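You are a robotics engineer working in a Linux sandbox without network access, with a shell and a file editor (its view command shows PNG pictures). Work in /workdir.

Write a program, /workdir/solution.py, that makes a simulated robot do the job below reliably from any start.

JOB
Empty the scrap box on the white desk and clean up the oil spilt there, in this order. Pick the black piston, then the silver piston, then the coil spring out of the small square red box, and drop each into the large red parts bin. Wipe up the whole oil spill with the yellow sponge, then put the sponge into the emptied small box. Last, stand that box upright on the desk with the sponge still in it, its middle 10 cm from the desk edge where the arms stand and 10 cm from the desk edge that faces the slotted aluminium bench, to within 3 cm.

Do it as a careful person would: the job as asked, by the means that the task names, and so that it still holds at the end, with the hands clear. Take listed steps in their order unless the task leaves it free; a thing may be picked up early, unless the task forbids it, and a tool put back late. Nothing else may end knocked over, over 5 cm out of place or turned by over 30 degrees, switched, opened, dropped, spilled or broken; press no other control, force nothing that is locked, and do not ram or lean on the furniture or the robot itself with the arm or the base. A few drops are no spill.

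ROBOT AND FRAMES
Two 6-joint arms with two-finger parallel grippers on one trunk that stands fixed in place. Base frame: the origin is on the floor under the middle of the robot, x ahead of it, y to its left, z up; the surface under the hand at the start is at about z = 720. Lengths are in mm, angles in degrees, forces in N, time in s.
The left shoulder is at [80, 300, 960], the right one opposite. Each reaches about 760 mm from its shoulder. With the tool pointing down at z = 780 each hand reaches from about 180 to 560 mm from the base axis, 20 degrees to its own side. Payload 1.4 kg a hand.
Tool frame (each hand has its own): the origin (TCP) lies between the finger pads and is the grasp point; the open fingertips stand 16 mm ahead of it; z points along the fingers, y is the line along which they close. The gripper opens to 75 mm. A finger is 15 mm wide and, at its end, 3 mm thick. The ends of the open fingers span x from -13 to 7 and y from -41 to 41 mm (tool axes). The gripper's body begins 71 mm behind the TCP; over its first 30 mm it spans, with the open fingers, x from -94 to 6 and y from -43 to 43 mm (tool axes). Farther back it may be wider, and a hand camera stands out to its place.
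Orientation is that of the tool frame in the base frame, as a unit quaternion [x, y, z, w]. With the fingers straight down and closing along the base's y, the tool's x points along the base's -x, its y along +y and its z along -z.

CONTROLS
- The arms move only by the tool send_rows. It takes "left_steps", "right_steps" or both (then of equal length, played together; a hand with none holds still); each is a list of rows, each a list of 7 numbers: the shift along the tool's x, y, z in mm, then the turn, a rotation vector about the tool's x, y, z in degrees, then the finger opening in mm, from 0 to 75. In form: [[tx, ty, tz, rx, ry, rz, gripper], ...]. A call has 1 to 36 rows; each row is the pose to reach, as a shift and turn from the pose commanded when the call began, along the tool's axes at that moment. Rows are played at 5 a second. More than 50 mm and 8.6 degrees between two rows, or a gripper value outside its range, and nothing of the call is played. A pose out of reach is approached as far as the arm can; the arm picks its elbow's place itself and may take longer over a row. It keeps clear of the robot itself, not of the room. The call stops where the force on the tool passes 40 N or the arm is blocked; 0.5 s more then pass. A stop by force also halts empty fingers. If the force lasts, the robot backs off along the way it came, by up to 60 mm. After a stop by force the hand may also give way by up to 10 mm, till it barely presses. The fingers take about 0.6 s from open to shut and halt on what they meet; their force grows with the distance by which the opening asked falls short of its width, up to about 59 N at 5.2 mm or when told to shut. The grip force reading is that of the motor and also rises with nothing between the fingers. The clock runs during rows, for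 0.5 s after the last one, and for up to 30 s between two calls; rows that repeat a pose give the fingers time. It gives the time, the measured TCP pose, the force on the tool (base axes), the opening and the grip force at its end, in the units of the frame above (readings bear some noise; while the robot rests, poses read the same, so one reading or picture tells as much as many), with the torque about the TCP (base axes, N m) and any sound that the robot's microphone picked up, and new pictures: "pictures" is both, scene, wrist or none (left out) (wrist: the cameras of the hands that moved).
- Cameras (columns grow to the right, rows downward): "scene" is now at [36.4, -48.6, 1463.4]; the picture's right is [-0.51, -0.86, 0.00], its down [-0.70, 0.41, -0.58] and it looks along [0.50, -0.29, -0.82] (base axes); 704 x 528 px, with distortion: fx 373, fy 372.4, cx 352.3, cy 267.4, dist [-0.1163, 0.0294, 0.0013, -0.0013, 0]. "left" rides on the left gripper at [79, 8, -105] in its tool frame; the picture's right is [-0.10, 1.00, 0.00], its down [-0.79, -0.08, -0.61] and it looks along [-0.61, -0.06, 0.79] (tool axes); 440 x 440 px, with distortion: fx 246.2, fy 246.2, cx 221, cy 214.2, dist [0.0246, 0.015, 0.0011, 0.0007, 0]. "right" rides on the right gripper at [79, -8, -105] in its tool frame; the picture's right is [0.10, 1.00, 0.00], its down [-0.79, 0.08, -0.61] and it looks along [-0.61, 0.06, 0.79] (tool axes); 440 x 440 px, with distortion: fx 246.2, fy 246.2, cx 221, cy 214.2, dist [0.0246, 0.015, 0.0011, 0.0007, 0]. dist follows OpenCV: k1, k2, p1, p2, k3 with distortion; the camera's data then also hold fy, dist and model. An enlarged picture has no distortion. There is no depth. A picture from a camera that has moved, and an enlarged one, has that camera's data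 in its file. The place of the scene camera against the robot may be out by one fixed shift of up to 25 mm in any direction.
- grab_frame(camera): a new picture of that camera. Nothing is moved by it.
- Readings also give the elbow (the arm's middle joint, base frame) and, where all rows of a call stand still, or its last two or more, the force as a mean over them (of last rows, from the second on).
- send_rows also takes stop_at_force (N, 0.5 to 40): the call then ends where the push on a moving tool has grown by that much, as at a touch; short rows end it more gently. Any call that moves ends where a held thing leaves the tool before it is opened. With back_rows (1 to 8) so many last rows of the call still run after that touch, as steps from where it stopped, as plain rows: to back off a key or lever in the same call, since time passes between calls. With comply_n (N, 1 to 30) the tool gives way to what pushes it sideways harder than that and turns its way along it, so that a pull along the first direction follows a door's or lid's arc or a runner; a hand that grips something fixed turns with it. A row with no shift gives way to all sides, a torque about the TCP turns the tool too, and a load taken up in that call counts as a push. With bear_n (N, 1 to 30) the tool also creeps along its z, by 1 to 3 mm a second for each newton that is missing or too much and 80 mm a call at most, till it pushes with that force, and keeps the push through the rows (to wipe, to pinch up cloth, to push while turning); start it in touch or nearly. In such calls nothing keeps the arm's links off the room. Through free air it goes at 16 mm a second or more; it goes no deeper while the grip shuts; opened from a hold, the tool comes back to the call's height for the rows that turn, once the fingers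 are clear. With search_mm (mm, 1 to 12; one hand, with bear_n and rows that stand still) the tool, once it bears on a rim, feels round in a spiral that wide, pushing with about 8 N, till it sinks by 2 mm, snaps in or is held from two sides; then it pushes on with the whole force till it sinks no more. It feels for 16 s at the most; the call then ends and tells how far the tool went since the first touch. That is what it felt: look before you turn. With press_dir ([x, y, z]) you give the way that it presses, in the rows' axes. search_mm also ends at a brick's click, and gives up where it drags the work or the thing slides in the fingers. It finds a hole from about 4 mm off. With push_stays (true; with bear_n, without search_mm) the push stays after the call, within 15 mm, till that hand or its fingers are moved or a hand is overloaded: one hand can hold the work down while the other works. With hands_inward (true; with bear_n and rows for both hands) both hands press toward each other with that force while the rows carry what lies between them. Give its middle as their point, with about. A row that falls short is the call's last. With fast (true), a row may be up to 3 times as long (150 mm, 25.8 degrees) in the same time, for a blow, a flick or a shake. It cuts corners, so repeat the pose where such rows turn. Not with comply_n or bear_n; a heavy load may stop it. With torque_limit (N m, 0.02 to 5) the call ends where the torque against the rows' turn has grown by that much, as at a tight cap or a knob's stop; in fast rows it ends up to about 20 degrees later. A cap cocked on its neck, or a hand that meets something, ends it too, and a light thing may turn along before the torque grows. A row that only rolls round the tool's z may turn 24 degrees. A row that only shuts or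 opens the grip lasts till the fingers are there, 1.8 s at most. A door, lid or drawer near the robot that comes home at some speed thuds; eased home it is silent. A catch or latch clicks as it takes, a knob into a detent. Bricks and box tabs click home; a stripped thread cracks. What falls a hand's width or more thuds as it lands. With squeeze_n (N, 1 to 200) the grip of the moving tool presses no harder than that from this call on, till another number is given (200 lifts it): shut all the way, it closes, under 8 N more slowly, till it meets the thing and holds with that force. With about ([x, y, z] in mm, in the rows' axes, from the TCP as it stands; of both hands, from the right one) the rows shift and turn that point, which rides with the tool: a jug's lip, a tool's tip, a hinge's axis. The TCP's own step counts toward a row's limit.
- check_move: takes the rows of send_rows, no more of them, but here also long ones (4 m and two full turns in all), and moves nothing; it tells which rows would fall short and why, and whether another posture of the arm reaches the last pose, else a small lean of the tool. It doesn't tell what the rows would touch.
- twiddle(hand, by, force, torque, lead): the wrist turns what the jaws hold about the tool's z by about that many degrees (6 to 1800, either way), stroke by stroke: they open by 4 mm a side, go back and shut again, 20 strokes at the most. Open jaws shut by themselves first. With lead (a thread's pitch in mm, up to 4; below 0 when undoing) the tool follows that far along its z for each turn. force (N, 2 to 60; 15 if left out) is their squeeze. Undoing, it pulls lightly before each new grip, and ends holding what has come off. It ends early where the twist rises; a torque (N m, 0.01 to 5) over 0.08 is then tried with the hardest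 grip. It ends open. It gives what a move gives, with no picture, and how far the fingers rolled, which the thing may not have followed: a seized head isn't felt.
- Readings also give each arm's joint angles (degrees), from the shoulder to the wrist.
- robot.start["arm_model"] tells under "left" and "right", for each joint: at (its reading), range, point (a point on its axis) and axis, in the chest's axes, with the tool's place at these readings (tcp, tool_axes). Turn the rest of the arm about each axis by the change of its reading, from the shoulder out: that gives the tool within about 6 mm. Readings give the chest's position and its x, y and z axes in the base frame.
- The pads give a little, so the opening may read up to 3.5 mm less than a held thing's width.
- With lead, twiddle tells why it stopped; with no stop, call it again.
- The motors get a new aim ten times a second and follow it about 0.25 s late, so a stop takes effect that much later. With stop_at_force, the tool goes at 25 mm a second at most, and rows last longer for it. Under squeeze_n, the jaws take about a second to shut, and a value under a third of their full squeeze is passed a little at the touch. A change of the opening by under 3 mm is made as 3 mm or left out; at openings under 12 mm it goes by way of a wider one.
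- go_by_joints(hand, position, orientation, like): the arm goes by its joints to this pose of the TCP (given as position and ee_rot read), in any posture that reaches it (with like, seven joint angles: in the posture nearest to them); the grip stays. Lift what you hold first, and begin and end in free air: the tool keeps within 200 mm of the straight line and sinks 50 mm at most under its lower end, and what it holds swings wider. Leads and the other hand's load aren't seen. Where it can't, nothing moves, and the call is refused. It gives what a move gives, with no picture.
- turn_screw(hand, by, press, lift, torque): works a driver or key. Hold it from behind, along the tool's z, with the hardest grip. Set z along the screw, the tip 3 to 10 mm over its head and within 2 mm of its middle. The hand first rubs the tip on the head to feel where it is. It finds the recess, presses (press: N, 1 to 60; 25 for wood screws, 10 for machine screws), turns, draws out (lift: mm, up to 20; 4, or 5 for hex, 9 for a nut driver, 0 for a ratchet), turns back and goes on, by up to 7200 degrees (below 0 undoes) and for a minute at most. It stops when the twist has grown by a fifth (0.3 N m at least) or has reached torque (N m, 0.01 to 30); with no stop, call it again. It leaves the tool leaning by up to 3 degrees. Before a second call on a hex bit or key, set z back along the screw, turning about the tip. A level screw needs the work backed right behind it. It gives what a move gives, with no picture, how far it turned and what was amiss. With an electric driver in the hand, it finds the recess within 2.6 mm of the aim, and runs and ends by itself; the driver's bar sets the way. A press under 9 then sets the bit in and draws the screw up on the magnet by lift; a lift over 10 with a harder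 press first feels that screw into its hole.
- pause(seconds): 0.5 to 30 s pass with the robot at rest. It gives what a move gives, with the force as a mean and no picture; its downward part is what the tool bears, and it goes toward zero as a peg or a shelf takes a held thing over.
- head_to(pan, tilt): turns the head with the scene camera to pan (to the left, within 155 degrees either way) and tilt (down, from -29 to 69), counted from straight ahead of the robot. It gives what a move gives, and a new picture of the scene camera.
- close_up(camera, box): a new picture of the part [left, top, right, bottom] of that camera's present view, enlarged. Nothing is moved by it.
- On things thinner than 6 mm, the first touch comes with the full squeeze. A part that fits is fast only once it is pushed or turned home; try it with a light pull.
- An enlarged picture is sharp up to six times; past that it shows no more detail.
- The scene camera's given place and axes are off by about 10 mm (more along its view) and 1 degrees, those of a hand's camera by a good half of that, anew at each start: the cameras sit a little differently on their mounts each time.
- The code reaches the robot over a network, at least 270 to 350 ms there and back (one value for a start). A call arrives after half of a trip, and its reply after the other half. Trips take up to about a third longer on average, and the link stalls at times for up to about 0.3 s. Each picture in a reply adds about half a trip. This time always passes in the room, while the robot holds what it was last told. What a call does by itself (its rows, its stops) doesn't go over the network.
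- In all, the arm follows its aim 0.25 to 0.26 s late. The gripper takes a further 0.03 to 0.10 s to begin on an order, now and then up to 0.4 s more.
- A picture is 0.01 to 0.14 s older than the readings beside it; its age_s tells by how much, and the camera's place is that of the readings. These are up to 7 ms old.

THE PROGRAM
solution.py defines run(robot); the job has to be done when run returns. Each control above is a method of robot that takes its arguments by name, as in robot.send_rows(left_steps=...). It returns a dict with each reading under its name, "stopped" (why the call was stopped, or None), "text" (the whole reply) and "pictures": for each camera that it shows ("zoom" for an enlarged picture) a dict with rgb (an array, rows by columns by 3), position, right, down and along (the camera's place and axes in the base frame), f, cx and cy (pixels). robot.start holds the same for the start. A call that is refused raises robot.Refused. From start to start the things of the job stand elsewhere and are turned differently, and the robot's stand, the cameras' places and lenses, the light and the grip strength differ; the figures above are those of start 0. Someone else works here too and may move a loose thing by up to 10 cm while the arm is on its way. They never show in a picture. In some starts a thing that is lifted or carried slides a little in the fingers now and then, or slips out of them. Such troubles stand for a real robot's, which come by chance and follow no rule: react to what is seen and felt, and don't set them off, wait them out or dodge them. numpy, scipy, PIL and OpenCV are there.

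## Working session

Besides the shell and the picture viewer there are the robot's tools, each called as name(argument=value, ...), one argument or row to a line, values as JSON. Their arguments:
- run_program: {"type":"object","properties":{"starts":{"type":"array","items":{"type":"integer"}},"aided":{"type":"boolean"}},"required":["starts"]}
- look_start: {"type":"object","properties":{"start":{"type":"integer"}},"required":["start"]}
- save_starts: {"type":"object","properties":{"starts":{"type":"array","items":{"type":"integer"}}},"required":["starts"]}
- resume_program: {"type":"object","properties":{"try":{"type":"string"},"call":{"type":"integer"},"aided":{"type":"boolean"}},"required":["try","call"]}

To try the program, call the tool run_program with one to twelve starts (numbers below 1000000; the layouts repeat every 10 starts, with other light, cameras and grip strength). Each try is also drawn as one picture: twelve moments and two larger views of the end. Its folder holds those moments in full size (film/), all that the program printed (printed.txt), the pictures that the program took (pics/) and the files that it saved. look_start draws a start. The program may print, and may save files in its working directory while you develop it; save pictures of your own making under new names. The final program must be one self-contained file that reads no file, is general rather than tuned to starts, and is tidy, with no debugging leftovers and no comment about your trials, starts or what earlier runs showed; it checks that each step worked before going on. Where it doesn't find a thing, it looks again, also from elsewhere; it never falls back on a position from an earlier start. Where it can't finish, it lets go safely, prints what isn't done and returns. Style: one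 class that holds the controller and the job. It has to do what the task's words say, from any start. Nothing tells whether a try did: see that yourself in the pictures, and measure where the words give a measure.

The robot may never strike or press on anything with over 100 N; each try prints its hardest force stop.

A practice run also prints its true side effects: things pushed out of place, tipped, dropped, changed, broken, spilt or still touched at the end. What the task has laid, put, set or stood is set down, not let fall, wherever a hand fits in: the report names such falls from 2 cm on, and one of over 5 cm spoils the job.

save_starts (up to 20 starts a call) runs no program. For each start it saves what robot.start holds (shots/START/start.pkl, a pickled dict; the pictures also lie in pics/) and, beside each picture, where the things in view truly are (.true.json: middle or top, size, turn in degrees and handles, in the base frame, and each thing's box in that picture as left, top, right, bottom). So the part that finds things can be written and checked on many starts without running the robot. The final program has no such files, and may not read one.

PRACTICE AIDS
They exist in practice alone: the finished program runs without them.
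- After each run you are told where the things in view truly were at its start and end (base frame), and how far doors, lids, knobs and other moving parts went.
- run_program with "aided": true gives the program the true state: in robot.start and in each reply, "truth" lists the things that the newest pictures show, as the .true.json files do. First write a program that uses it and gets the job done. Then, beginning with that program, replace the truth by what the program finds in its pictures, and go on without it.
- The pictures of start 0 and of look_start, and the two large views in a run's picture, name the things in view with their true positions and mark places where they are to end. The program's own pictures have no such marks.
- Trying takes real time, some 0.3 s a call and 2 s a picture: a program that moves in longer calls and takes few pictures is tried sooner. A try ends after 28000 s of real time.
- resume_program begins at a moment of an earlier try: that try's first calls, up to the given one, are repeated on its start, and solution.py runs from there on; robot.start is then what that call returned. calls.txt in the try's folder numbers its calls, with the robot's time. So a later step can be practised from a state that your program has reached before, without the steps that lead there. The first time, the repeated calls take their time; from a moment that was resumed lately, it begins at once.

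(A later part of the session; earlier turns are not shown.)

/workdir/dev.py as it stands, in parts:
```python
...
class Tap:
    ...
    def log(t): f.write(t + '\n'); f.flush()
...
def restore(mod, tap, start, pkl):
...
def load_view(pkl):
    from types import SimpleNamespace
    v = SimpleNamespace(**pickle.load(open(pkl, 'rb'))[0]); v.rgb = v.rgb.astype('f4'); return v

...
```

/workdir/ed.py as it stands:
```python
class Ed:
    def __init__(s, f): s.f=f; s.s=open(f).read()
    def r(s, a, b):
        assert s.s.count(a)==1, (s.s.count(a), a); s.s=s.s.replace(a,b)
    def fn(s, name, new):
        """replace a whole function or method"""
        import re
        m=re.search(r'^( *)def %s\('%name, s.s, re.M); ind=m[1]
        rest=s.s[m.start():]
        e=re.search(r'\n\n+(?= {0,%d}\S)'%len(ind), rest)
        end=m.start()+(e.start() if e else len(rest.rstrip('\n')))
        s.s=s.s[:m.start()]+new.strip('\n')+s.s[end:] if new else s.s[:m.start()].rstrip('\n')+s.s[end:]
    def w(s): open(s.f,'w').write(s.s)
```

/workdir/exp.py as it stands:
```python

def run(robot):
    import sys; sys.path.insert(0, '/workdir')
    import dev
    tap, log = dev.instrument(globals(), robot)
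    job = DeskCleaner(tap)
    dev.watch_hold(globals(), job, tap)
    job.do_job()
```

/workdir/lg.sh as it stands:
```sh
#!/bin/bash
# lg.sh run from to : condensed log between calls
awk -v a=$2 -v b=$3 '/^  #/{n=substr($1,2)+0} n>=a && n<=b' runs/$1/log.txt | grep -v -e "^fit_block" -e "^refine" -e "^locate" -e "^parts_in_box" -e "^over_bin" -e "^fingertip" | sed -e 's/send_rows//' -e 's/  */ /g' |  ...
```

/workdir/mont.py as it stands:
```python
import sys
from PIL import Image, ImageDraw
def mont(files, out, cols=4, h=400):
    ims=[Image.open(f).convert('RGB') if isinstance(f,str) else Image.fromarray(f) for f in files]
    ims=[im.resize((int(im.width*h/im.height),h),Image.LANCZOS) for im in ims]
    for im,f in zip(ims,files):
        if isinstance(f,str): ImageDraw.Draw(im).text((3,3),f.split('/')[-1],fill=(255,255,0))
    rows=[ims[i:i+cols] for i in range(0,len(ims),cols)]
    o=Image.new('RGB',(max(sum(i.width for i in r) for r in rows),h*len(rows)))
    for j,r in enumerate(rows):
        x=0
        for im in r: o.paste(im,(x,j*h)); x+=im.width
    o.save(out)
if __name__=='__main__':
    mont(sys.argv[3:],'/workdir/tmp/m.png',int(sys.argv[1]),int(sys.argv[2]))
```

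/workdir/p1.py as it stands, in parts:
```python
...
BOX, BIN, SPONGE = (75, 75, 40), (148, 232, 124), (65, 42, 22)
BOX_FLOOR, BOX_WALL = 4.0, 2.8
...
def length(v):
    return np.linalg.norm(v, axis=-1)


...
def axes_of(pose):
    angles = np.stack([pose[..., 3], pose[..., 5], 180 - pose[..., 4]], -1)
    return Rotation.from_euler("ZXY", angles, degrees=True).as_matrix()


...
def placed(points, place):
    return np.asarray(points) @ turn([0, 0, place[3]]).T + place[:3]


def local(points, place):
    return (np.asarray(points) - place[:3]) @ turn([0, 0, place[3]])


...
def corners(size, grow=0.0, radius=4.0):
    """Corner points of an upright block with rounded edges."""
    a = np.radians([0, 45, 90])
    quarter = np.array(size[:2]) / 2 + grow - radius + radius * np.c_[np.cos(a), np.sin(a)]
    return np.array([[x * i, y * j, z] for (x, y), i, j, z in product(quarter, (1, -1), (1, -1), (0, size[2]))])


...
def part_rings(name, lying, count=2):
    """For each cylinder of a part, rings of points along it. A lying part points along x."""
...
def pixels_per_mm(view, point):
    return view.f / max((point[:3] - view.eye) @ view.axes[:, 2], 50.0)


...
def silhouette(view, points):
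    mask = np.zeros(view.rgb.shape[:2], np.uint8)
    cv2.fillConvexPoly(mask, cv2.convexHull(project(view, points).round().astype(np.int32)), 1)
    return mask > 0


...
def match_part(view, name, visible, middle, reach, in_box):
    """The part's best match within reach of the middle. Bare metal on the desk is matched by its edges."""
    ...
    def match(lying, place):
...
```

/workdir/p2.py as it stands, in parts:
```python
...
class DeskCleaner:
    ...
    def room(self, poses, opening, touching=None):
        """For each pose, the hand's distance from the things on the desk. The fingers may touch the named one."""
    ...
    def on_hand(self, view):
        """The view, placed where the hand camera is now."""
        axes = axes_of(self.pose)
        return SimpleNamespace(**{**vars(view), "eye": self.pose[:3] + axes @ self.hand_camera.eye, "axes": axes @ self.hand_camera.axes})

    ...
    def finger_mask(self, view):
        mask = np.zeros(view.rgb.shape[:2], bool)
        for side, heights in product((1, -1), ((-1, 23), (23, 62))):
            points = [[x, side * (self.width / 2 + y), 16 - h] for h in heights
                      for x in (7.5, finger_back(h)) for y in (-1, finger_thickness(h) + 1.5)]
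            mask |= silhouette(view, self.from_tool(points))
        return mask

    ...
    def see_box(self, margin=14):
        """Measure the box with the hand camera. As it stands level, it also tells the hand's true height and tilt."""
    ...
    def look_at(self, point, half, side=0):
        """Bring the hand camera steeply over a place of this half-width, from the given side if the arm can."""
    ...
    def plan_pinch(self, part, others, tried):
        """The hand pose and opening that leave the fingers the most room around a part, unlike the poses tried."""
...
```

run_program(
  starts=[30,31,32,34,37,39],
  aided=true,
)

```text
start 30: the program ran to its end; ended at 618 s after 242 calls; force stops 0; side effects: none; picture: runs/021_start30/film.png
truly, at the start (base frame, mm): large piston middle [439.0, -233.0, 735.0], turned 163.0 degrees; parts bin middle [630.0, -118.0, 784.0], turned 93.0 degrees; small piston middle [398.0, -255.0, 735.0], turned 163.0 degrees; coil spring middle [429.0, -265.0, 732.0], turned 163.0 degrees; sponge middle [320.0, -170.0, 731.0]; reject box middle [419.0, -244.0, 740.0], turned 163.0 degrees; white desk top [520.0, -150.0, 720.0], turned -180.0 degrees; wide-bore barrel middle [324.0, 614.0, 816.0], turned 116.0 degrees; narrow-bore barrel middle [380.0, 614.0, 816.0], turned 79.0 degrees; wide-bore barrel middle [436.0, 614.0, 816.0], turned 42.0 degrees; cap pusher middle [655.0, 417.0, 840.0], slid to 0.0 (shut 0.0, open 74.0); space bar middle [551.0, -520.0, 744.0], slid to -0.0 (shut 0.0, open 2.0); barrel tray middle [380.0, 670.0, 805.0], turned -180.0 degrees
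truly, at the end (base frame, mm): large piston middle [511.0, -46.0, 727.0], turned -83.0 degrees; parts bin middle [633.0, -117.0, 782.0], turned 94.0 degrees; sponge middle [373.0, -59.0, 735.0]; reject box middle [368.0, -70.0, 740.0], turned 158.0 degrees; white desk top [520.0, -150.0, 720.0], turned -180.0 degrees; space bar middle [551.0, -520.0, 744.0], slid to -0.0 (shut 0.0, open 2.0); sticky note middle [476.0, -659.0, 744.0], turned -89.0 degrees; laptop middle [569.0, -545.0, 736.0], turned -93.0 degrees; wide-bore barrel middle [436.0, 614.0, 816.0], turned 42.0 degrees; escape key middle [654.0, -403.0, 744.0], slid to -0.0 (shut 0.0, open 2.0); cap pusher middle [655.0, 417.0, 840.0], slid to 0.0 (shut 0.0, open 74.0); enter key middle [585.0, -649.0, 744.0], slid to -0.0 (shut 0.0, open 2.0); barrel tray middle [380.0, 670.0, 805.0], turned -180.0 degrees
truly, parts that move: cap pusher slides from 0 (shut) to 74 (open) mm: 0 at the start, 0 to 0 on the way, 0 at the end; space bar slides from 0 (shut) to 2 (open) mm: -0 at the start, -0 to -0 on the way, -0 at the end; escape key slides from 0 (shut) to 2 (open) mm: -0 at the start, -0 to -0 on the way, -0 at the end; enter key slides from 0 (shut) to 2 (open) mm: -0 at the start, -0 to -0 on the way, -0 at the end; laptop lid turns from 0 (shut) to 130 (open) degrees: 112 at the start, 112 to 112 on the way, 112 at the end
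Perhaps not done: the black piston slipped on its way and was not seen again; it may not be in the parts bin.
The rest of the job is done.

start 31: the program ran to its end; ended at 554 s after 224 calls; force stops 0; side effects: none; picture: runs/021_start31/film.png
truly, at the start (base frame, mm): large piston middle [332.0, -252.0, 735.0], turned 78.0 degrees; parts bin middle [645.0, -135.0, 782.0], turned 74.0 degrees; small piston middle [307.0, -213.0, 735.0], turned 77.0 degrees; coil spring middle [300.0, -245.0, 732.0], turned 78.0 degrees; sponge middle [320.0, -120.0, 731.0]; reject box middle [320.0, -233.0, 740.0], turned 78.0 degrees; white desk top [520.0, -100.0, 720.0], turned -180.0 degrees; space bar middle [551.0, -470.0, 744.0], slid to -0.0 (shut 0.0, open 2.0); wide-bore barrel middle [324.0, 664.0, 816.0], turned 116.0 degrees; sticky note middle [476.0, -609.0, 744.0], turned -89.0 degrees; narrow-bore barrel middle [380.0, 664.0, 816.0], turned 79.0 degrees; cap pusher middle [655.0, 467.0, 840.0], slid to 0.0 (shut 0.0, open 74.0); wide-bore barrel middle [436.0, 664.0, 816.0], turned 42.0 degrees; laptop middle [569.0, -495.0, 736.0], turned -93.0 degrees
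truly, at the end (base frame, mm): large piston middle [651.0, -79.0, 731.0], turned -126.0 degrees; parts bin middle [645.0, -135.0, 782.0], turned 74.0 degrees; small piston middle [721.0, -139.0, 732.0], turned -6.0 degrees; coil spring middle [738.0, -100.0, 732.0], turned 9.0 degrees; sponge middle [360.0, -21.0, 750.0]; reject box middle [359.0, -18.0, 740.0], turned 89.0 degrees; white desk top [520.0, -100.0, 720.0], turned -180.0 degrees; space bar middle [551.0, -470.0, 744.0], slid to -0.0 (shut 0.0, open 2.0); sticky note middle [476.0, -609.0, 744.0], turned -89.0 degrees; laptop middle [569.0, -495.0, 736.0], turned -93.0 degrees; enter key middle [585.0, -599.0, 744.0], slid to -0.0 (shut 0.0, open 2.0); escape key middle [654.0, -353.0, 744.0], slid to -0.0 (shut 0.0, open 2.0); wide-bore barrel middle [324.0, 664.0, 816.0], turned 116.0 degrees; cap pusher middle [655.0, 467.0, 840.0], slid to 0.0 (shut 0.0, open 74.0); wide-bore barrel middle [436.0, 664.0, 816.0], turned 42.0 degrees
truly, parts that move: space bar slides from 0 (shut) to 2 (open) mm: -0 at the start, -0 to -0 on the way, -0 at the end; cap pusher slides from 0 (shut) to 74 (open) mm: 0 at the start, 0 to 0 on the way, 0 at the end; enter key slides from 0 (shut) to 2 (open) mm: -0 at the start, -0 to -0 on the way, -0 at the end; escape key slides from 0 (shut) to 2 (open) mm: -0 at the start, -0 to -0 on the way, -0 at the end; laptop lid turns from 0 (shut) to 130 (open) degrees: 112 at the start, 112 to 112 on the way, 112 at the end
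The job is done.

start 32: the program ran to its end; ended at 713 s after 277 calls; force stops 0; side effects: none; picture: runs/021_start32/film.png
truly, at the start (base frame, mm): large piston middle [436.0, -215.0, 735.0], turned -144.0 degrees; parts bin middle [640.0, -61.0, 783.0], turned 22.0 degrees; small piston middle [429.0, -261.0, 735.0], turned -144.0 degrees; coil spring middle [456.0, -241.0, 732.0], turned -144.0 degrees; sponge middle [370.0, -170.0, 731.0]; reject box middle [433.0, -237.0, 740.0], turned -144.0 degrees; white desk top [570.0, -150.0, 720.0], turned 180.0 degrees; barrel tray middle [430.0, 670.0, 805.0], turned 180.0 degrees; large piston middle [838.0, 268.0, 828.0], turned 180.0 degrees; small piston middle [838.0, 242.0, 828.0], turned 180.0 degrees; network cable middle [587.0, -77.0, 727.0]
truly, at the end (base frame, mm): large piston middle [675.0, -46.0, 731.0], turned 28.0 degrees; parts bin middle [647.0, -67.0, 782.0], turned 21.0 degrees; small piston middle [649.0, -19.0, 730.0], turned -9.0 degrees; sponge middle [410.0, -73.0, 735.0]; reject box middle [410.0, -71.0, 740.0], turned -144.0 degrees; white desk top [570.0, -150.0, 720.0], turned 180.0 degrees; wide-bore barrel middle [486.0, 614.0, 816.0], turned 42.0 degrees; barrel tray middle [430.0, 670.0, 805.0], turned 180.0 degrees; space bar middle [601.0, -520.0, 744.0], slid to -0.0 (shut 0.0, open 2.0); sticky note middle [525.0, -659.0, 744.0], turned -89.0 degrees; laptop middle [619.0, -545.0, 736.0], turned -93.0 degrees; hex bolt middle [646.0, 1.0, 728.0], turned -130.0 degrees; large piston middle [838.0, 268.0, 828.0], turned 180.0 degrees; small piston middle [838.0, 242.0, 828.0], turned 180.0 degrees
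truly, parts that move: space bar slides from 0 (shut) to 2 (open) mm: -0 at the start, -0 to -0 on the way, -0 at the end; escape key slides from 0 (shut) to 2 (open) mm: -0 at the start, -0 to -0 on the way, -0 at the end; enter key slides from 0 (shut) to 2 (open) mm: -0 at the start, -0 to -0 on the way, -0 at the end; laptop lid turns from 0 (shut) to 130 (open) degrees: 112 at the start, 112 to 112 on the way, 112 at the end
Perhaps not done: the coil spring slipped on its way and was not seen again; it may not be in the parts bin.
The rest of the job is done.

start 34: the program ran to its end; ended at 697 s after 284 calls; force stops 0; side effects: none; picture: runs/021_start34/film.png
truly, at the start (base frame, mm): large piston middle [348.0, -223.0, 735.0], turned -173.0 degrees; parts bin middle [622.0, -133.0, 784.0], turned -141.0 degrees; small piston middle [319.0, -260.0, 735.0], turned -173.0 degrees; coil spring middle [352.0, -256.0, 732.0], turned -173.0 degrees; sponge middle [320.0, -170.0, 731.0]; reject box middle [334.0, -241.0, 740.0], turned -173.0 degrees; white desk top [520.0, -150.0, 720.0], turned -180.0 degrees; cap pusher middle [655.0, 417.0, 840.0], slid to 0.0 (shut 0.0, open 74.0); space bar middle [551.0, -520.0, 744.0], slid to -0.0 (shut 0.0, open 2.0); network cable middle [536.0, -78.0, 727.0]; escape key middle [654.0, -403.0, 744.0], slid to -0.0 (shut 0.0, open 2.0); hex bolt middle [627.0, -98.0, 730.0], turned 94.0 degrees; hex bolt middle [600.0, -66.0, 731.0], turned -40.0 degrees; laptop middle [569.0, -545.0, 736.0], turned -93.0 degrees; large piston middle [788.0, 268.0, 828.0], turned -180.0 degrees; small piston middle [788.0, 242.0, 828.0], turned -180.0 degrees
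truly, at the end (base frame, mm): parts bin middle [625.0, -129.0, 782.0], turned -140.0 degrees; small piston middle [638.0, -77.0, 737.0], turned -128.0 degrees; sponge middle [358.0, -65.0, 745.0]; reject box middle [359.0, -70.0, 740.0], turned -171.0 degrees; white desk top [520.0, -150.0, 720.0], turned -180.0 degrees; cap pusher middle [655.0, 417.0, 840.0], slid to 0.0 (shut 0.0, open 74.0); narrow-bore barrel middle [380.0, 614.0, 816.0], turned 79.0 degrees; wide-bore barrel middle [436.0, 614.0, 816.0], turned 42.0 degrees; space bar middle [551.0, -520.0, 744.0], slid to -0.0 (shut 0.0, open 2.0); sticky note middle [476.0, -659.0, 744.0], turned -89.0 degrees; laptop middle [569.0, -545.0, 736.0], turned -93.0 degrees; barrel tray middle [380.0, 670.0, 805.0], turned -180.0 degrees; large piston middle [788.0, 268.0, 828.0], turned -180.0 degrees; small piston middle [788.0, 242.0, 828.0], turned -180.0 degrees; escape key middle [654.0, -403.0, 744.0], slid to -0.0 (shut 0.0, open 2.0); large piston middle [814.0, 268.0, 828.0], turned -180.0 degrees
truly, parts that move: cap pusher slides from 0 (shut) to 74 (open) mm: 0 at the start, 0 to 0 on the way, 0 at the end; space bar slides from 0 (shut) to 2 (open) mm: -0 at the start, -0 to -0 on the way, -0 at the end; escape key slides from 0 (shut) to 2 (open) mm: -0 at the start, -0 to -0 on the way, -0 at the end; laptop lid turns from 0 (shut) to 130 (open) degrees: 112 at the start, 112 to 112 on the way, 112 at the end; enter key slides from 0 (shut) to 2 (open) mm: -0 at the start, -0 to -0 on the way, -0 at the end
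The job is done.

start 37: the program ran to its end; ended at 603 s after 244 calls; force stops 0; side effects: spring on the floor; picture: runs/021_start37/film.png
truly, at the start (base frame, mm): large piston middle [326.0, -243.0, 735.0], turned 74.0 degrees; parts bin middle [654.0, -112.0, 782.0], turned -8.0 degrees; small piston middle [303.0, -202.0, 735.0], turned 74.0 degrees; coil spring middle [294.0, -234.0, 732.0], turned 74.0 degrees; sponge middle [320.0, -120.0, 731.0]; reject box middle [315.0, -223.0, 740.0], turned 74.0 degrees; white desk top [520.0, -100.0, 720.0], turned -180.0 degrees; space bar middle [551.0, -470.0, 744.0], slid to -0.0 (shut 0.0, open 2.0); escape key middle [654.0, -353.0, 744.0], slid to -0.0 (shut 0.0, open 2.0); laptop middle [569.0, -495.0, 736.0], turned -93.0 degrees; hex bolt middle [669.0, -180.0, 728.0], turned 160.0 degrees; network cable middle [536.0, -28.0, 727.0]; enter key middle [585.0, -599.0, 744.0], slid to -0.0 (shut 0.0, open 2.0); small piston middle [788.0, 292.0, 828.0], turned -180.0 degrees; large piston middle [788.0, 318.0, 828.0], turned -180.0 degrees; laptop lid middle [740.0, -516.0, 865.0], turned to 112.0 degrees (shut 0.0, open 130.0)
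truly, at the end (base frame, mm): parts bin middle [654.0, -112.0, 782.0], turned -8.0 degrees; sponge middle [359.0, -20.0, 735.0]; reject box middle [360.0, -16.0, 740.0], turned 76.0 degrees; white desk top [520.0, -100.0, 720.0], turned -180.0 degrees; space bar middle [551.0, -470.0, 744.0], slid to -0.0 (shut 0.0, open 2.0); sticky note middle [476.0, -609.0, 744.0], turned -89.0 degrees; laptop middle [569.0, -495.0, 736.0], turned -93.0 degrees; network cable middle [536.0, -28.0, 727.0]; small piston middle [788.0, 292.0, 828.0], turned -180.0 degrees; large piston middle [788.0, 318.0, 828.0], turned -180.0 degrees; enter key middle [585.0, -599.0, 744.0], slid to -0.0 (shut 0.0, open 2.0); escape key middle [654.0, -353.0, 744.0], slid to -0.0 (shut 0.0, open 2.0); small piston middle [814.0, 292.0, 828.0], turned -180.0 degrees; large piston middle [814.0, 318.0, 828.0], turned -180.0 degrees; small piston middle [840.0, 292.0, 828.0], turned -180.0 degrees
truly, parts that move: space bar slides from 0 (shut) to 2 (open) mm: -0 at the start, -0 to -0 on the way, -0 at the end; escape key slides from 0 (shut) to 2 (open) mm: -0 at the start, -0 to -0 on the way, -0 at the end; enter key slides from 0 (shut) to 2 (open) mm: -0 at the start, -0 to -0 on the way, -0 at the end; laptop lid turns from 0 (shut) to 130 (open) degrees: 112 at the start, 112 to 112 on the way, 112 at the end
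Perhaps not done: the coil spring slipped on its way and was not seen again; it may not be in the parts bin.
The rest of the job is done.

start 39: the program ran to its end; ended at 708 s after 286 calls; force stops 0; side effects: none; picture: runs/021_start39/film.png
truly, at the start (base frame, mm): large piston middle [310.0, -360.0, 735.0], turned -41.0 degrees; parts bin middle [635.0, -175.0, 782.0], turned 139.0 degrees; small piston middle [357.0, -358.0, 735.0], turned -42.0 degrees; coil spring middle [332.0, -336.0, 732.0], turned -41.0 degrees; sponge middle [320.0, -220.0, 731.0]; reject box middle [333.0, -359.0, 740.0], turned -41.0 degrees; white desk top [520.0, -200.0, 720.0], turned -180.0 degrees; cap pusher middle [655.0, 367.0, 840.0], slid to 0.0 (shut 0.0, open 74.0); network cable middle [536.0, -128.0, 727.0]; hex bolt middle [641.0, -206.0, 728.0], turned 148.0 degrees; space bar middle [551.0, -570.0, 744.0], slid to -0.0 (shut 0.0, open 2.0); hex bolt middle [696.0, -143.0, 728.0], turned -120.0 degrees; laptop middle [569.0, -595.0, 736.0], turned -93.0 degrees; large piston middle [788.0, 218.0, 828.0], turned -180.0 degrees; small piston middle [788.0, 192.0, 828.0], turned -180.0 degrees; large piston middle [814.0, 218.0, 828.0], turned -180.0 degrees
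truly, at the end (base frame, mm): large piston middle [705.0, -140.0, 735.0], turned 88.0 degrees; parts bin middle [635.0, -175.0, 782.0], turned 139.0 degrees; sponge middle [320.0, -220.0, 731.0]; reject box middle [331.0, -357.0, 740.0], turned -42.0 degrees; white desk top [520.0, -200.0, 720.0], turned -180.0 degrees; cap pusher middle [655.0, 367.0, 840.0], slid to 0.0 (shut 0.0, open 74.0); wide-bore barrel middle [436.0, 564.0, 816.0], turned 42.0 degrees; barrel tray middle [380.0, 620.0, 805.0], turned -180.0 degrees; space bar middle [551.0, -570.0, 744.0], slid to -0.0 (shut 0.0, open 2.0); laptop middle [569.0, -595.0, 736.0], turned -93.0 degrees; sticky note middle [476.0, -709.0, 744.0], turned -89.0 degrees; large piston middle [788.0, 218.0, 828.0], turned -180.0 degrees; small piston middle [788.0, 192.0, 828.0], turned -180.0 degrees; escape key middle [654.0, -453.0, 744.0], slid to -0.0 (shut 0.0, open 2.0); large piston middle [814.0, 218.0, 828.0], turned -180.0 degrees; network cable middle [536.0, -128.0, 727.0]
truly, parts that move: cap pusher slides from 0 (shut) to 74 (open) mm: 0 at the start, 0 to 0 on the way, 0 at the end; space bar slides from 0 (shut) to 2 (open) mm: -0 at the start, -0 to -0 on the way, -0 at the end; escape key slides from 0 (shut) to 2 (open) mm: -0 at the start, -0 to -0 on the way, -0 at the end; laptop lid turns from 0 (shut) to 130 (open) degrees: 112 at the start, 112 to 112 on the way, 112 at the end
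Stopped, as the coil spring is not to be found or doesn't stay in the fingers. Not done: drop the coil spring into the parts bin; wipe up the oil; put the sponge into the small box; stand the small box at the desk's corner.
```

```bash
cd /workdir && python3 summ.py runs/021_*
```

```text
021_start30 242 P [SLIP black piston#35] D!#38 - - - P [SLIP silver piston#86] D - P [SLIP coil spring#112] D!#115 found#124 P D - S [SLIP sponge#160] W S W [SLIP sponge#192] S!#197 S sits L [SLIP box#232] B down
021_start31 224 [SLIP black piston#33] P!#37 STOP#47:left P!#50 MOVED#59:box[ 0. -5.  0.] P D - P [SLIP silver piston#90] D!#94 found#100 P D - P [SLIP coil spring#131] D!#135 P D - S [SLIP sponge#172] STOP#176:left [SLIP sponge#181] STOP#185:left W sits L B [SLIP box#214] down
021_start32 277 P [SLIP black piston#31] D!#36 P D - P [SLIP silver piston#73] MOVED#74:parts bin[ 6. -5. -1.] D!#78 - found#96 P D - P [SLIP coil spring#134] D!#137 - - - B [SLIP box#186] down STOP#205:left [SLIP sponge#206] S!#209 STOP#222:left S [SLIP sponge#233] STOP#235:left W sits L B down
021_start34 284 P [SLIP black piston#28] D!#31 found#39 STOP#61:left P!#63 found#70 P D - P [SLIP silver piston#106] D!#110 MOVED#120:box[3. 3. 0.] P D - P [SLIP coil spring#147] D!#151 MOVED#157:box[17.  5. 10.] P!#160 MOVED#167:box[17.  4. 13.] P!#170 MOVED#180:box[7. 1. 0.] P D - S [SLIP sponge#209] W [SLIP sponge#227] W S W sits L B [SLIP box#274] down
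021_start37 244 P [SLIP black piston#29] D!#33 found#39 P D - P [SLIP silver piston#74] D!#78 P D - P [SLIP coil spring#116] D!#119 - - - S [SLIP sponge#161] STOP#164:left [SLIP sponge#173] W sits!#186 down STOP#207:left S sits L B [SLIP box#236] down
021_start39 286 P [SLIP black piston#30] D!#34 MOVED#35:coil spring[  1. -30.   0.] found#40 P D - P [SLIP silver piston#71] D!#75 P!#93 found#99 P!#103 P MOVED#118:coil spring[300. 176.  90.] MOVED#122:coil spring[-28. -28. -68.] D found#127 found#133 P!#139 found#145 P D - - - - - - - - - - - - -
```

```bash
cd /workdir && f() { bash lg.sh $1 $2 $3 150 | grep -e TRUTH -e stray -e part_on_desk -e "$4"; echo; }; f 021_start30 35 62 'match_part.*720' | head -24; f 021_start32 134 165 'match_part.*720'| head -20; f 021_start37 116 122 xx; f 021_start39 71 116 'match_part -> (sil' | head -40
```

```text
 TRUTH large piston [ 439. -233. 791. 0. 0.] 163.0
 TRUTH large piston [511. -46. 727. 0. 109.] -82.0
stray_spots(<view>) -> ([511.4 -37.8 720. ], [ 385.4 -163.1 720. ])
match_part -> (black piston, False, [486.4 -62.8 720. 0. ], 0.00, 0.00)
part_on_desk(black piston, [511.4 -37.8 720. ]) -> None
match_part -> (black piston, False, [ 387.9 -144.6 720. 0. ], 0.00, 0.00)
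part_on_desk(black piston, [ 385.4 -163.1 720. ]) -> None
stray_spots(<view>) -> ([511. -37.8 720. ], [ 385.5 -163.1 720. ])
match_part -> (black piston, False, [486. -62.8 720. 0. ], 0.00, 0.00)
part_on_desk(black piston, [511. -37.8 720. ]) -> None
match_part -> (black piston, False, [ 360.5 -188.1 720. 0. ], 0.00, 0.00)
part_on_desk(black piston, [ 385.5 -163.1 720. ]) -> None
match_part -> (black piston, False, [ 455.6 -253.6 720. 0. ], 0.00, 0.00)
part_on_desk(black piston, [ 479.6 -267.6 720. ]) -> None
match_part -> (black piston, False, [ 386.7 -206.2 720. 0. ], 0.00, 0.00)
part_on_desk(black piston, [ 361.7 -181.2 720. ]) -> None

 TRUTH coil spring [ 461. -241. 792. 0. 14.] -143.0
 TRUTH small piston [649. -19. 730. 0. 102.] -9.0
 TRUTH coil spring [622. -5. 732. 0. 90.] -19.0
 TRUTH coil spring [628. -7. 732. 0. 90.] -19.0
stray_spots(<view>) -> ([561.3 35.5 720. ], [ 429.3 -161.9 720. ])
match_part -> (coil spring, True, [546.8 42.5 720. -42.3], 0.05, 0.01)
part_on_desk(coil spring, [561.3 35.5 720. ]) -> None
match_part -> (coil spring, True, [ 427.3 -186.9 720. -56.3], 0.52, 0.31)
part_on_desk(coil spring, [ 429.3 -161.9 720. ]) -> None
stray_spots(<view>) -> ([562.2 35.8 720. ], [ 429.7 -161.8 720. ])
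match_part -> (coil spring, True, [544.7 60.8 720. -26.4], 0.44, 0.19)
part_on_desk(coil spring, [562.2 35.8 720. ]) -> None
match_part -> (coil spring, False, [ 436.7 -169.8 720. 0. ], 0.20, 0.06)
part_on_desk(coil spring, [ 429.7 -161.8 720. ]) -> None
match_part -> (coil spring, False, [ 483.5 -233. 720. 0. ], 0.01, 0.00)
part_on_desk(coil spring, [ 492.5 -258. 720. ]) -> None
match_part -> (coil spring, False, [ 432.6 -172. 720. 0. ], 0.17, 0.05)
part_on_desk(coil spring, [ 407.6 -179.5 720. ]) -> None
stray_spots(<view>) -> ([561.7 35.6 720. ], [ 429.1 -161.9 720. ])
match_part -> (coil spring, True, [583.7 53.6 720. -77.4], 0.15, 0.04)
 TRUTH coil spring [ 294. -234. 793. 0. 13.] 70.0
 TRUTH coil spring [ -266. -1267. 55. 0. 37.] 153.0
 TRUTH coil spring [ -369. -1775. 8. 0. 90.] -16.0
 TRUTH coil spring [ -290. -1798. 8. 0. 90.] -16.0
 TRUTH coil spring [ -282. -1801. 8. 0. 90.] -16.0

 TRUTH small piston [ 356. -358. 792. 0. 1.] -42.0
 TRUTH small piston [ 377. -310. 726. 0. 103.] -164.0
match_part -> (silver piston, False, [ 338.1 -371.9 724. 0. ], 0.70, 0.47)
match_part -> (silver piston, False, [ 335.8 -366.5 724. 0. ], 0.73, 0.50)
match_part -> (silver piston, False, [ 334.6 -367.6 724. 0. ], 0.77, 0.61)
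 TRUTH coil spring [ 334. -366. 732. 0. 2.] -46.0
 TRUTH coil spring [ 330. -368. 732. 0. 2.] -53.0
 TRUTH coil spring [ 326. -365. 732. 0. 0.] -52.0
 TRUTH reject box [ 331. -357. 740. -42. 0.] -42.0
match_part -> (silver piston, False, [ 328.5 -362.2 724. 0. ], 0.63, 0.30)
stray_spots(<view>) -> ([ 374.5 -312.7 720. ])
match_part -> (silver piston, True, [ 375. -303.2 720. 155. ], 0.81, 0.82)
part_on_desk(silver piston, [ 374.5 -312.7 720. ]) -> (silver piston, True, [ 375. -303.2 720. 155. ], 0.81, 0.82)
match_part -> (silver piston, True, [ 379. -309.7 720. 155. ], 0.59, 0.58)
part_on_desk(silver piston, [ 375. -303.2 720. 155. ]) -> None
match_part -> (silver piston, False, [ 325.4 -375.6 724. 0. ], 0.72, 0.46)
match_part -> (silver piston, False, [ 327.3 -371.7 724. 0. ], 0.70, 0.52)
match_part -> (silver piston, False, [ 327.1 -371.5 724. 0. ], 0.69, 0.51)
match_part -> (silver piston, True, [ 341.6 -339.9 724. 115. ], 0.83, 0.46)
 TRUTH coil spring [ 325. -365. 749. 0. 0.] -52.0
```

```bash
cd /workdir && cat tparts.py; grep -B3 "part_on_desk(black piston, \[511" runs/021_start30/log.txt | grep close_up; grep -B2 "^sponge_in_hand" runs/021_start3[14]/log.txt | grep close_up | cut -c1-50;  for r in 31 34; do ls runs/021_start$r/v*.jpg | tail -8 | tr '\n' ' '; done
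```

```text
"""Replay part finding on saved views. usage: tparts.py name box|desk runs..."""
import sys,glob,re,pickle; sys.path.insert(0,'/workdir')
import dev
exec(open('p1.py').read()+open('p2.py').read())
want,mode=sys.argv[1:3]
TN={'large piston':'black piston','small piston':'silver piston'}
last={}
_m=match_part
def match_part(*a,**k):
    r=_m(*a,**k); last[r.name]=r; return r
for d in sys.argv[3:]:
    truth={}; n=0; out=[]
    for l in open(d+'/log.txt'):
        m=re.match(r'  #(\d+) close_up right',l)
        if m: n=int(m[1])
        m=re.match(r'   TRUTH ([a-z ]*) \[(.*)\] ?(.*)',l)
        if m: truth[TN.get(m[1],m[1])]=np.array(m[2].split()+[m[3] or 0],float)
        if (mode=='sight' and l.startswith('see_box True')) or (mode=='box' and l.startswith('look_into_box') and not l.startswith('look_into_box()')) or (mode=='desk' and l.startswith('part_on_desk('+want)):
            f=f'{d}/v{n:03d}.pkl'; job=dev.restore(globals(),None,0,f); v=job.on_hand(dev.load_view(f))
            name=[p for p in PARTS if p.startswith(want)][0]
            if name not in job.parts: continue
            if mode=='sight' and (job.held or job.parts[0]!=name): continue
            if mode!='desk':
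                job.hand_view=lambda p: v; v=job.see_box(); ok=name in job.parts_in_box(v); off=job.box[:2]-truth['reject box'][:2]
            else:
                job.hand_view=lambda p: v; spot=np.array(re.search(r'\[(.*?)\]',l)[1].split(),float); ok=bool(job.part_on_desk(name,spot)); off=0
            p=last[name]; t=truth[name]
            e=p.place[:2]-t[:2]-off
            if mode=='sight' and np.hypot(*e)<4: out.append(f'{p.score:.2f}'); continue
            out.append(f"{n}:{'' if ok else 'NO '}{'L%d'%p.place[3] if p.lying else 'U'}{'' if p.lying==(t[4]>45) else '?'} {e[0]:.0f},{e[1]:.0f} {p.score:.2f}/{p.strength:.2f}")
    if out: print(d[5:].replace('_start','/'),' | '.join(out).replace('0.','.'))
  #45 close_up right [118, 0, 317, 199]
  #53 close_up right [120, 0, 321, 200]
  #66 close_up right [117, 0, 318, 201]
runs/021_start31/log.txt-  #171 close_up right [15
runs/021_start31/log.txt-  #193 close_up right [15
runs/021_start34/log.txt-  #208 close_up right [12
runs/021_start34/log.txt-  #244 close_up right [12
runs/021_start34/log.txt-  #254 close_up right [12
runs/021_start31/v195.jpg runs/021_start31/v198.jpg runs/021_start31/v201.jpg runs/021_start31/v204.jpg runs/021_start31/v206.jpg runs/021_start31/v209.jpg runs/021_start31/v211.jpg runs/021_start31/v224.jpg runs/021_start34/v256.jpg runs/021_start34/v258.jpg runs/021_start34/v261.jpg runs/021_start34/v264.jpg runs/021_start34/v266.jpg runs/021_start34/v269.jpg runs/021_start34/v271.jpg runs/021_start34/v284.jpg 
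```

```bash
cd /workdir && python3 mont.py 6 255 runs/021_start30/v0{45,53,66}.jpg runs/021_start31/v{171,193,198,201,206,211}.jpg runs/021_start34/v{244,254,258,261,266,271}.jpg runs/021_start34/v{153,156,166}.jpg 2>&1 | tail -1 ; grep -e "TRUTH sponge" -e SLIP -e "^lower" -e "^pick_box" runs/021_start31/log.txt | tail -9;  grep -e "TRUTH sponge" -e SLIP -e "^lower" -e "^pick_box" runs/021_start34/log.txt | tail -9
```

```text
   TRUTH sponge [ 319. -242.  735.    0.    0.] 
lower_into_box() -> None
   TRUTH sponge [ 318. -242.  753.    0.    0.] 
pick_box() -> True
SLIP box
   TRUTH sponge [ 325. -223.  752.    0.    0.] 
   TRUTH sponge [ 325. -218.  752.    0.    0.] 
   TRUTH sponge [366. -13. 752.   0.   0.] 
   TRUTH sponge [361. -20. 751.   0.   0.] 
lower_into_box() -> None
   TRUTH sponge [ 386. -240.  749.    0.    0.] 
pick_box() -> True
SLIP box
   TRUTH sponge [ 368. -137.  745.    0.    0.] 
   TRUTH sponge [ 368. -131.  745.    0.    0.] 
   TRUTH sponge [358. -62. 745.   0.   0.] 
   TRUTH sponge [359. -59. 746.   0.   0.] 
   TRUTH sponge [358. -66. 745.   0.   0.] 
```

View /workdir/tmp/m.png

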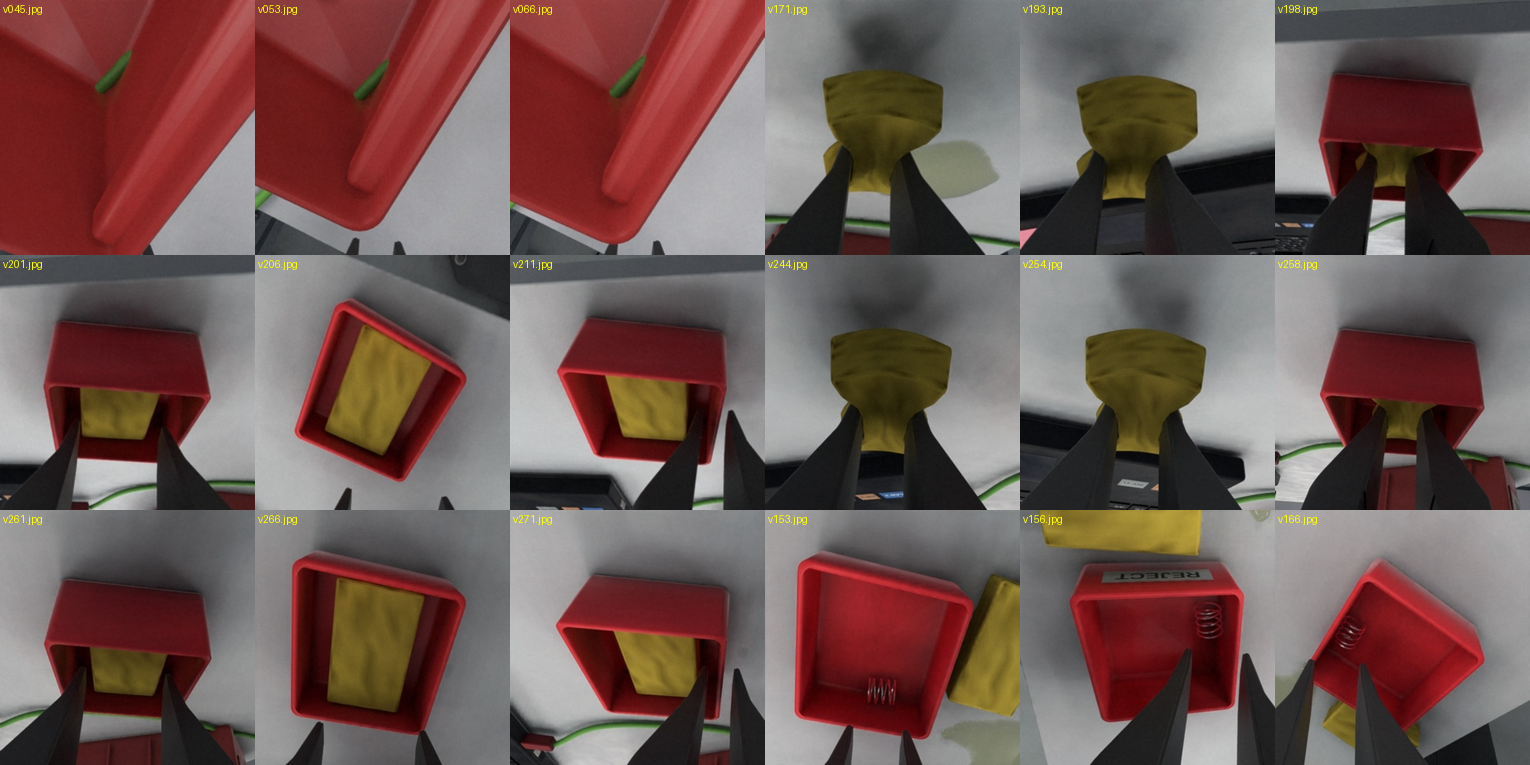

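```bash
cd /workdir && cat > tmp/t8.py <<'EOF'
import sys,glob,re,pickle; sys.path.insert(0,'/workdir')
import dev
from multiprocessing import Pool
exec(open('p1.py').read()+open('p2.py').read())
TN={'large piston':'black piston','small piston':'silver piston'}
def one(d):
    truth={}; n=0; out=[]
    for l in open(d+'/log.txt'):
        m=re.match(r'  #(\d+) close_up right',l)
        if m: n=int(m[1])
        m=re.match(r'   TRUTH ([a-z ]*) \[(.*)\] ?(.*)',l)
        if m: truth[TN.get(m[1],m[1])]=np.array(m[2].split()+[m[3] or 0],float)
        if l.startswith('look_into_box'):
            f=f'{d}/v{n:03d}.pkl'; job=dev.restore(globals(),None,0,f); v=job.on_hand(dev.load_view(f))
            if not job.parts: continue
            job.hand_view=lambda p: v; v=job.see_box(); off=job.box[:2]-truth['reject box'][:2]
            inner = BOX[0] - 2 * BOX_WALL - 2.5
            visible = silhouette(v, placed(corners((inner, inner, 0)) + [0, 0, BOX[2] - 1], job.box)) & ~job.finger_mask(v)
            for t in ('silver piston','coil spring'):
                if length(truth[t][:2]+off-job.box[:2])>48 or t not in job.parts: continue
                r=[match_part(v,nm,visible,np.r_[truth[t][:2]+off,724],8,True) for nm in ('silver piston','coil spring')]
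                out.append((d[5:],n,t,truth[t][4]>45,r[0].score,r[0].strength,r[1].score,r[1].strength))
    return out
rows=sum(Pool(4).map(one,sorted(glob.glob('runs/01[02379]_*')+glob.glob('runs/02[01]_*'))),[])
pickle.dump(rows,open('tmp/rows.pkl','wb'))
np.set_printoptions(precision=2)
for t in ('silver piston','coil spring'):
  for ly in (0,1):
    a=np.array([r[4:] for r in rows if r[2]==t and r[3]==ly])
    if len(a): print(t,ly,len(a)); print(np.percentile(np.c_[a,a[:,0]-a[:,2]],[0,5,50,95,100],axis=0))
EOF
nproc; time python3 tmp/t8.py
```

```text
2
silver piston 0 133
[[0.85 0.61 0.48 0.35 0.08]
 [0.85 0.66 0.56 0.38 0.11]
 [0.94 0.87 0.69 0.55 0.24]
 [0.95 0.93 0.82 0.67 0.38]
 [0.96 0.95 0.84 0.72 0.46]]
silver piston 1 4
[[0.71 0.37 0.61 0.35 0.08]
 [0.71 0.38 0.61 0.36 0.08]
 [0.74 0.45 0.63 0.43 0.11]
 [0.76 0.52 0.64 0.49 0.15]
 [0.76 0.53 0.64 0.49 0.16]]
coil spring 0 177
[[ 0.29  0.08  0.79  0.58 -0.64]
 [ 0.43  0.14  0.86  0.76 -0.5 ]
 [ 0.66  0.36  0.91  0.88 -0.24]
 [ 0.79  0.59  0.94  0.99 -0.1 ]
 [ 0.83  0.7   0.95  1.01 -0.05]]
coil spring 1 9
[[ 0.11  0.02  0.83  0.53 -0.84]
 [ 0.12  0.03  0.83  0.54 -0.82]
 [ 0.28  0.07  0.88  0.68 -0.59]
 [ 0.37  0.11  0.94  0.98 -0.51]
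 [ 0.42  0.12  0.95  1.02 -0.48]]
real	0m49.409s
user	1m30.014s
sys	0m1.480s
```

```bash
cd /workdir && cat > tmp/e.py <<'EOF'
import sys; sys.path.insert(0,'/workdir')
from ed import Ed
e=Ed('p2.py')
e.r('''        scale, found = pixels_per_mm(view, self.box), {}
        for name in self.parts:
            part = match_part(view, name, visible, self.box[:3] + [0, 0, BOX_FLOOR], 36, in_box=True)
            if part.score > 0.68 and part.strength > 0.35:
                found[name] = part
                shape = silhouette(view, placed(part_rings(name, part.lying).reshape(-1, 3), part.place))
''','''        floor, scale, sought, found = self.box[:3] + [0, 0, BOX_FLOOR], pixels_per_mm(view, self.box), list(self.parts), {}
        while sought:                                       # the clearest part first, so that no other is matched to it
            part = max((match_part(view, name, visible, floor, 36, in_box=True) for name in sought), key=lambda part: part.score)
            sought.remove(part.name)
            if part.score > 0.68 and part.strength > 0.35:
                found[part.name] = part
                shape = silhouette(view, placed(part_rings(part.name, part.lying).reshape(-1, 3), part.place))
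''')
e.r('''        merit = 10 * np.minimum(self.room(poses, self.width), 18) - back - options[:, 2] / 2 - 0.5 * abs(options[:, 0] - side)
''','''        sight = local(np.linspace(point[:3], eyes, 8)[1:5], self.bin)
        past_bin = (abs(sight[..., :2]) - np.array(BIN[:2]) / 2).max(-1).min(0)
        merit = (10 * np.minimum(self.room(poses, self.width), 18) + 3 * np.minimum(past_bin, 25)
                 - back - options[:, 2] / 2 - 0.5 * abs(options[:, 0] - side))
''')
e.w()
EOF
python3 tmp/e.py; cat p1.py p2.py exp.py > solution.py; python3 tparts.py silver box runs/021_start39 runs/021_start34; python3 - <<'EOF'
import sys; sys.path.insert(0,'/workdir')
import dev,time
exec(open('/workdir/p1.py').read()+open('/workdir/p2.py').read())
job=dev.restore(globals(),None,0,'/workdir/runs/021_start30/v045.pkl')
job.travel=lambda p: print(p, p[:3]+axes_of(p)@job.hand_camera.eye)
print(job.bin)
for s in (0,70,-70): job.look_at(np.array([511,-38,720.]),35,s)
p,o=job.plan_pinch(SimpleNamespace(name='black piston',lying=True,place=np.array([511,-40,720,-82.])),[],[]); print(p,o,job.room(p[None],o))
EOF
```

```text
021/39 18:U -0,0 .88/.74 | 36:U 0,0 .85/.65 | 59:U -0,0 .86/.68 | 77:NO U? -60,-67 .46/.12 | 95:NO U? -14,-48 .02/.01 | 105:NO U? -59,-64 .00/.00 | 129:NO U? -66,-68 .25/.07 | 141:NO U? -66,-68 .21/.05
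021/34 18:U 0,0 .95/.89 | 35:U -0,0 .94/.86 | 66:U 0,-0 .92/.81 | 96:U 0,0 .94/.87 | 112:L150 0,2 .71/.45
[ 640.2 -113.5  720.    93.9]
[488.3 -45.4 889.6  30.1  32.    0. ] [ 383.5 -112.   935. ]
[487.2  -6.9 813.  120.1   8.    0. ] [539.2 -86.5 905. ]
[493.2 -22.  889.6 -29.9  32.    0. ] [383.1  35.4 935. ]
[507.3 -29.5 740.9  88.    0.  -14. ] 30.0 [-2.9]
```

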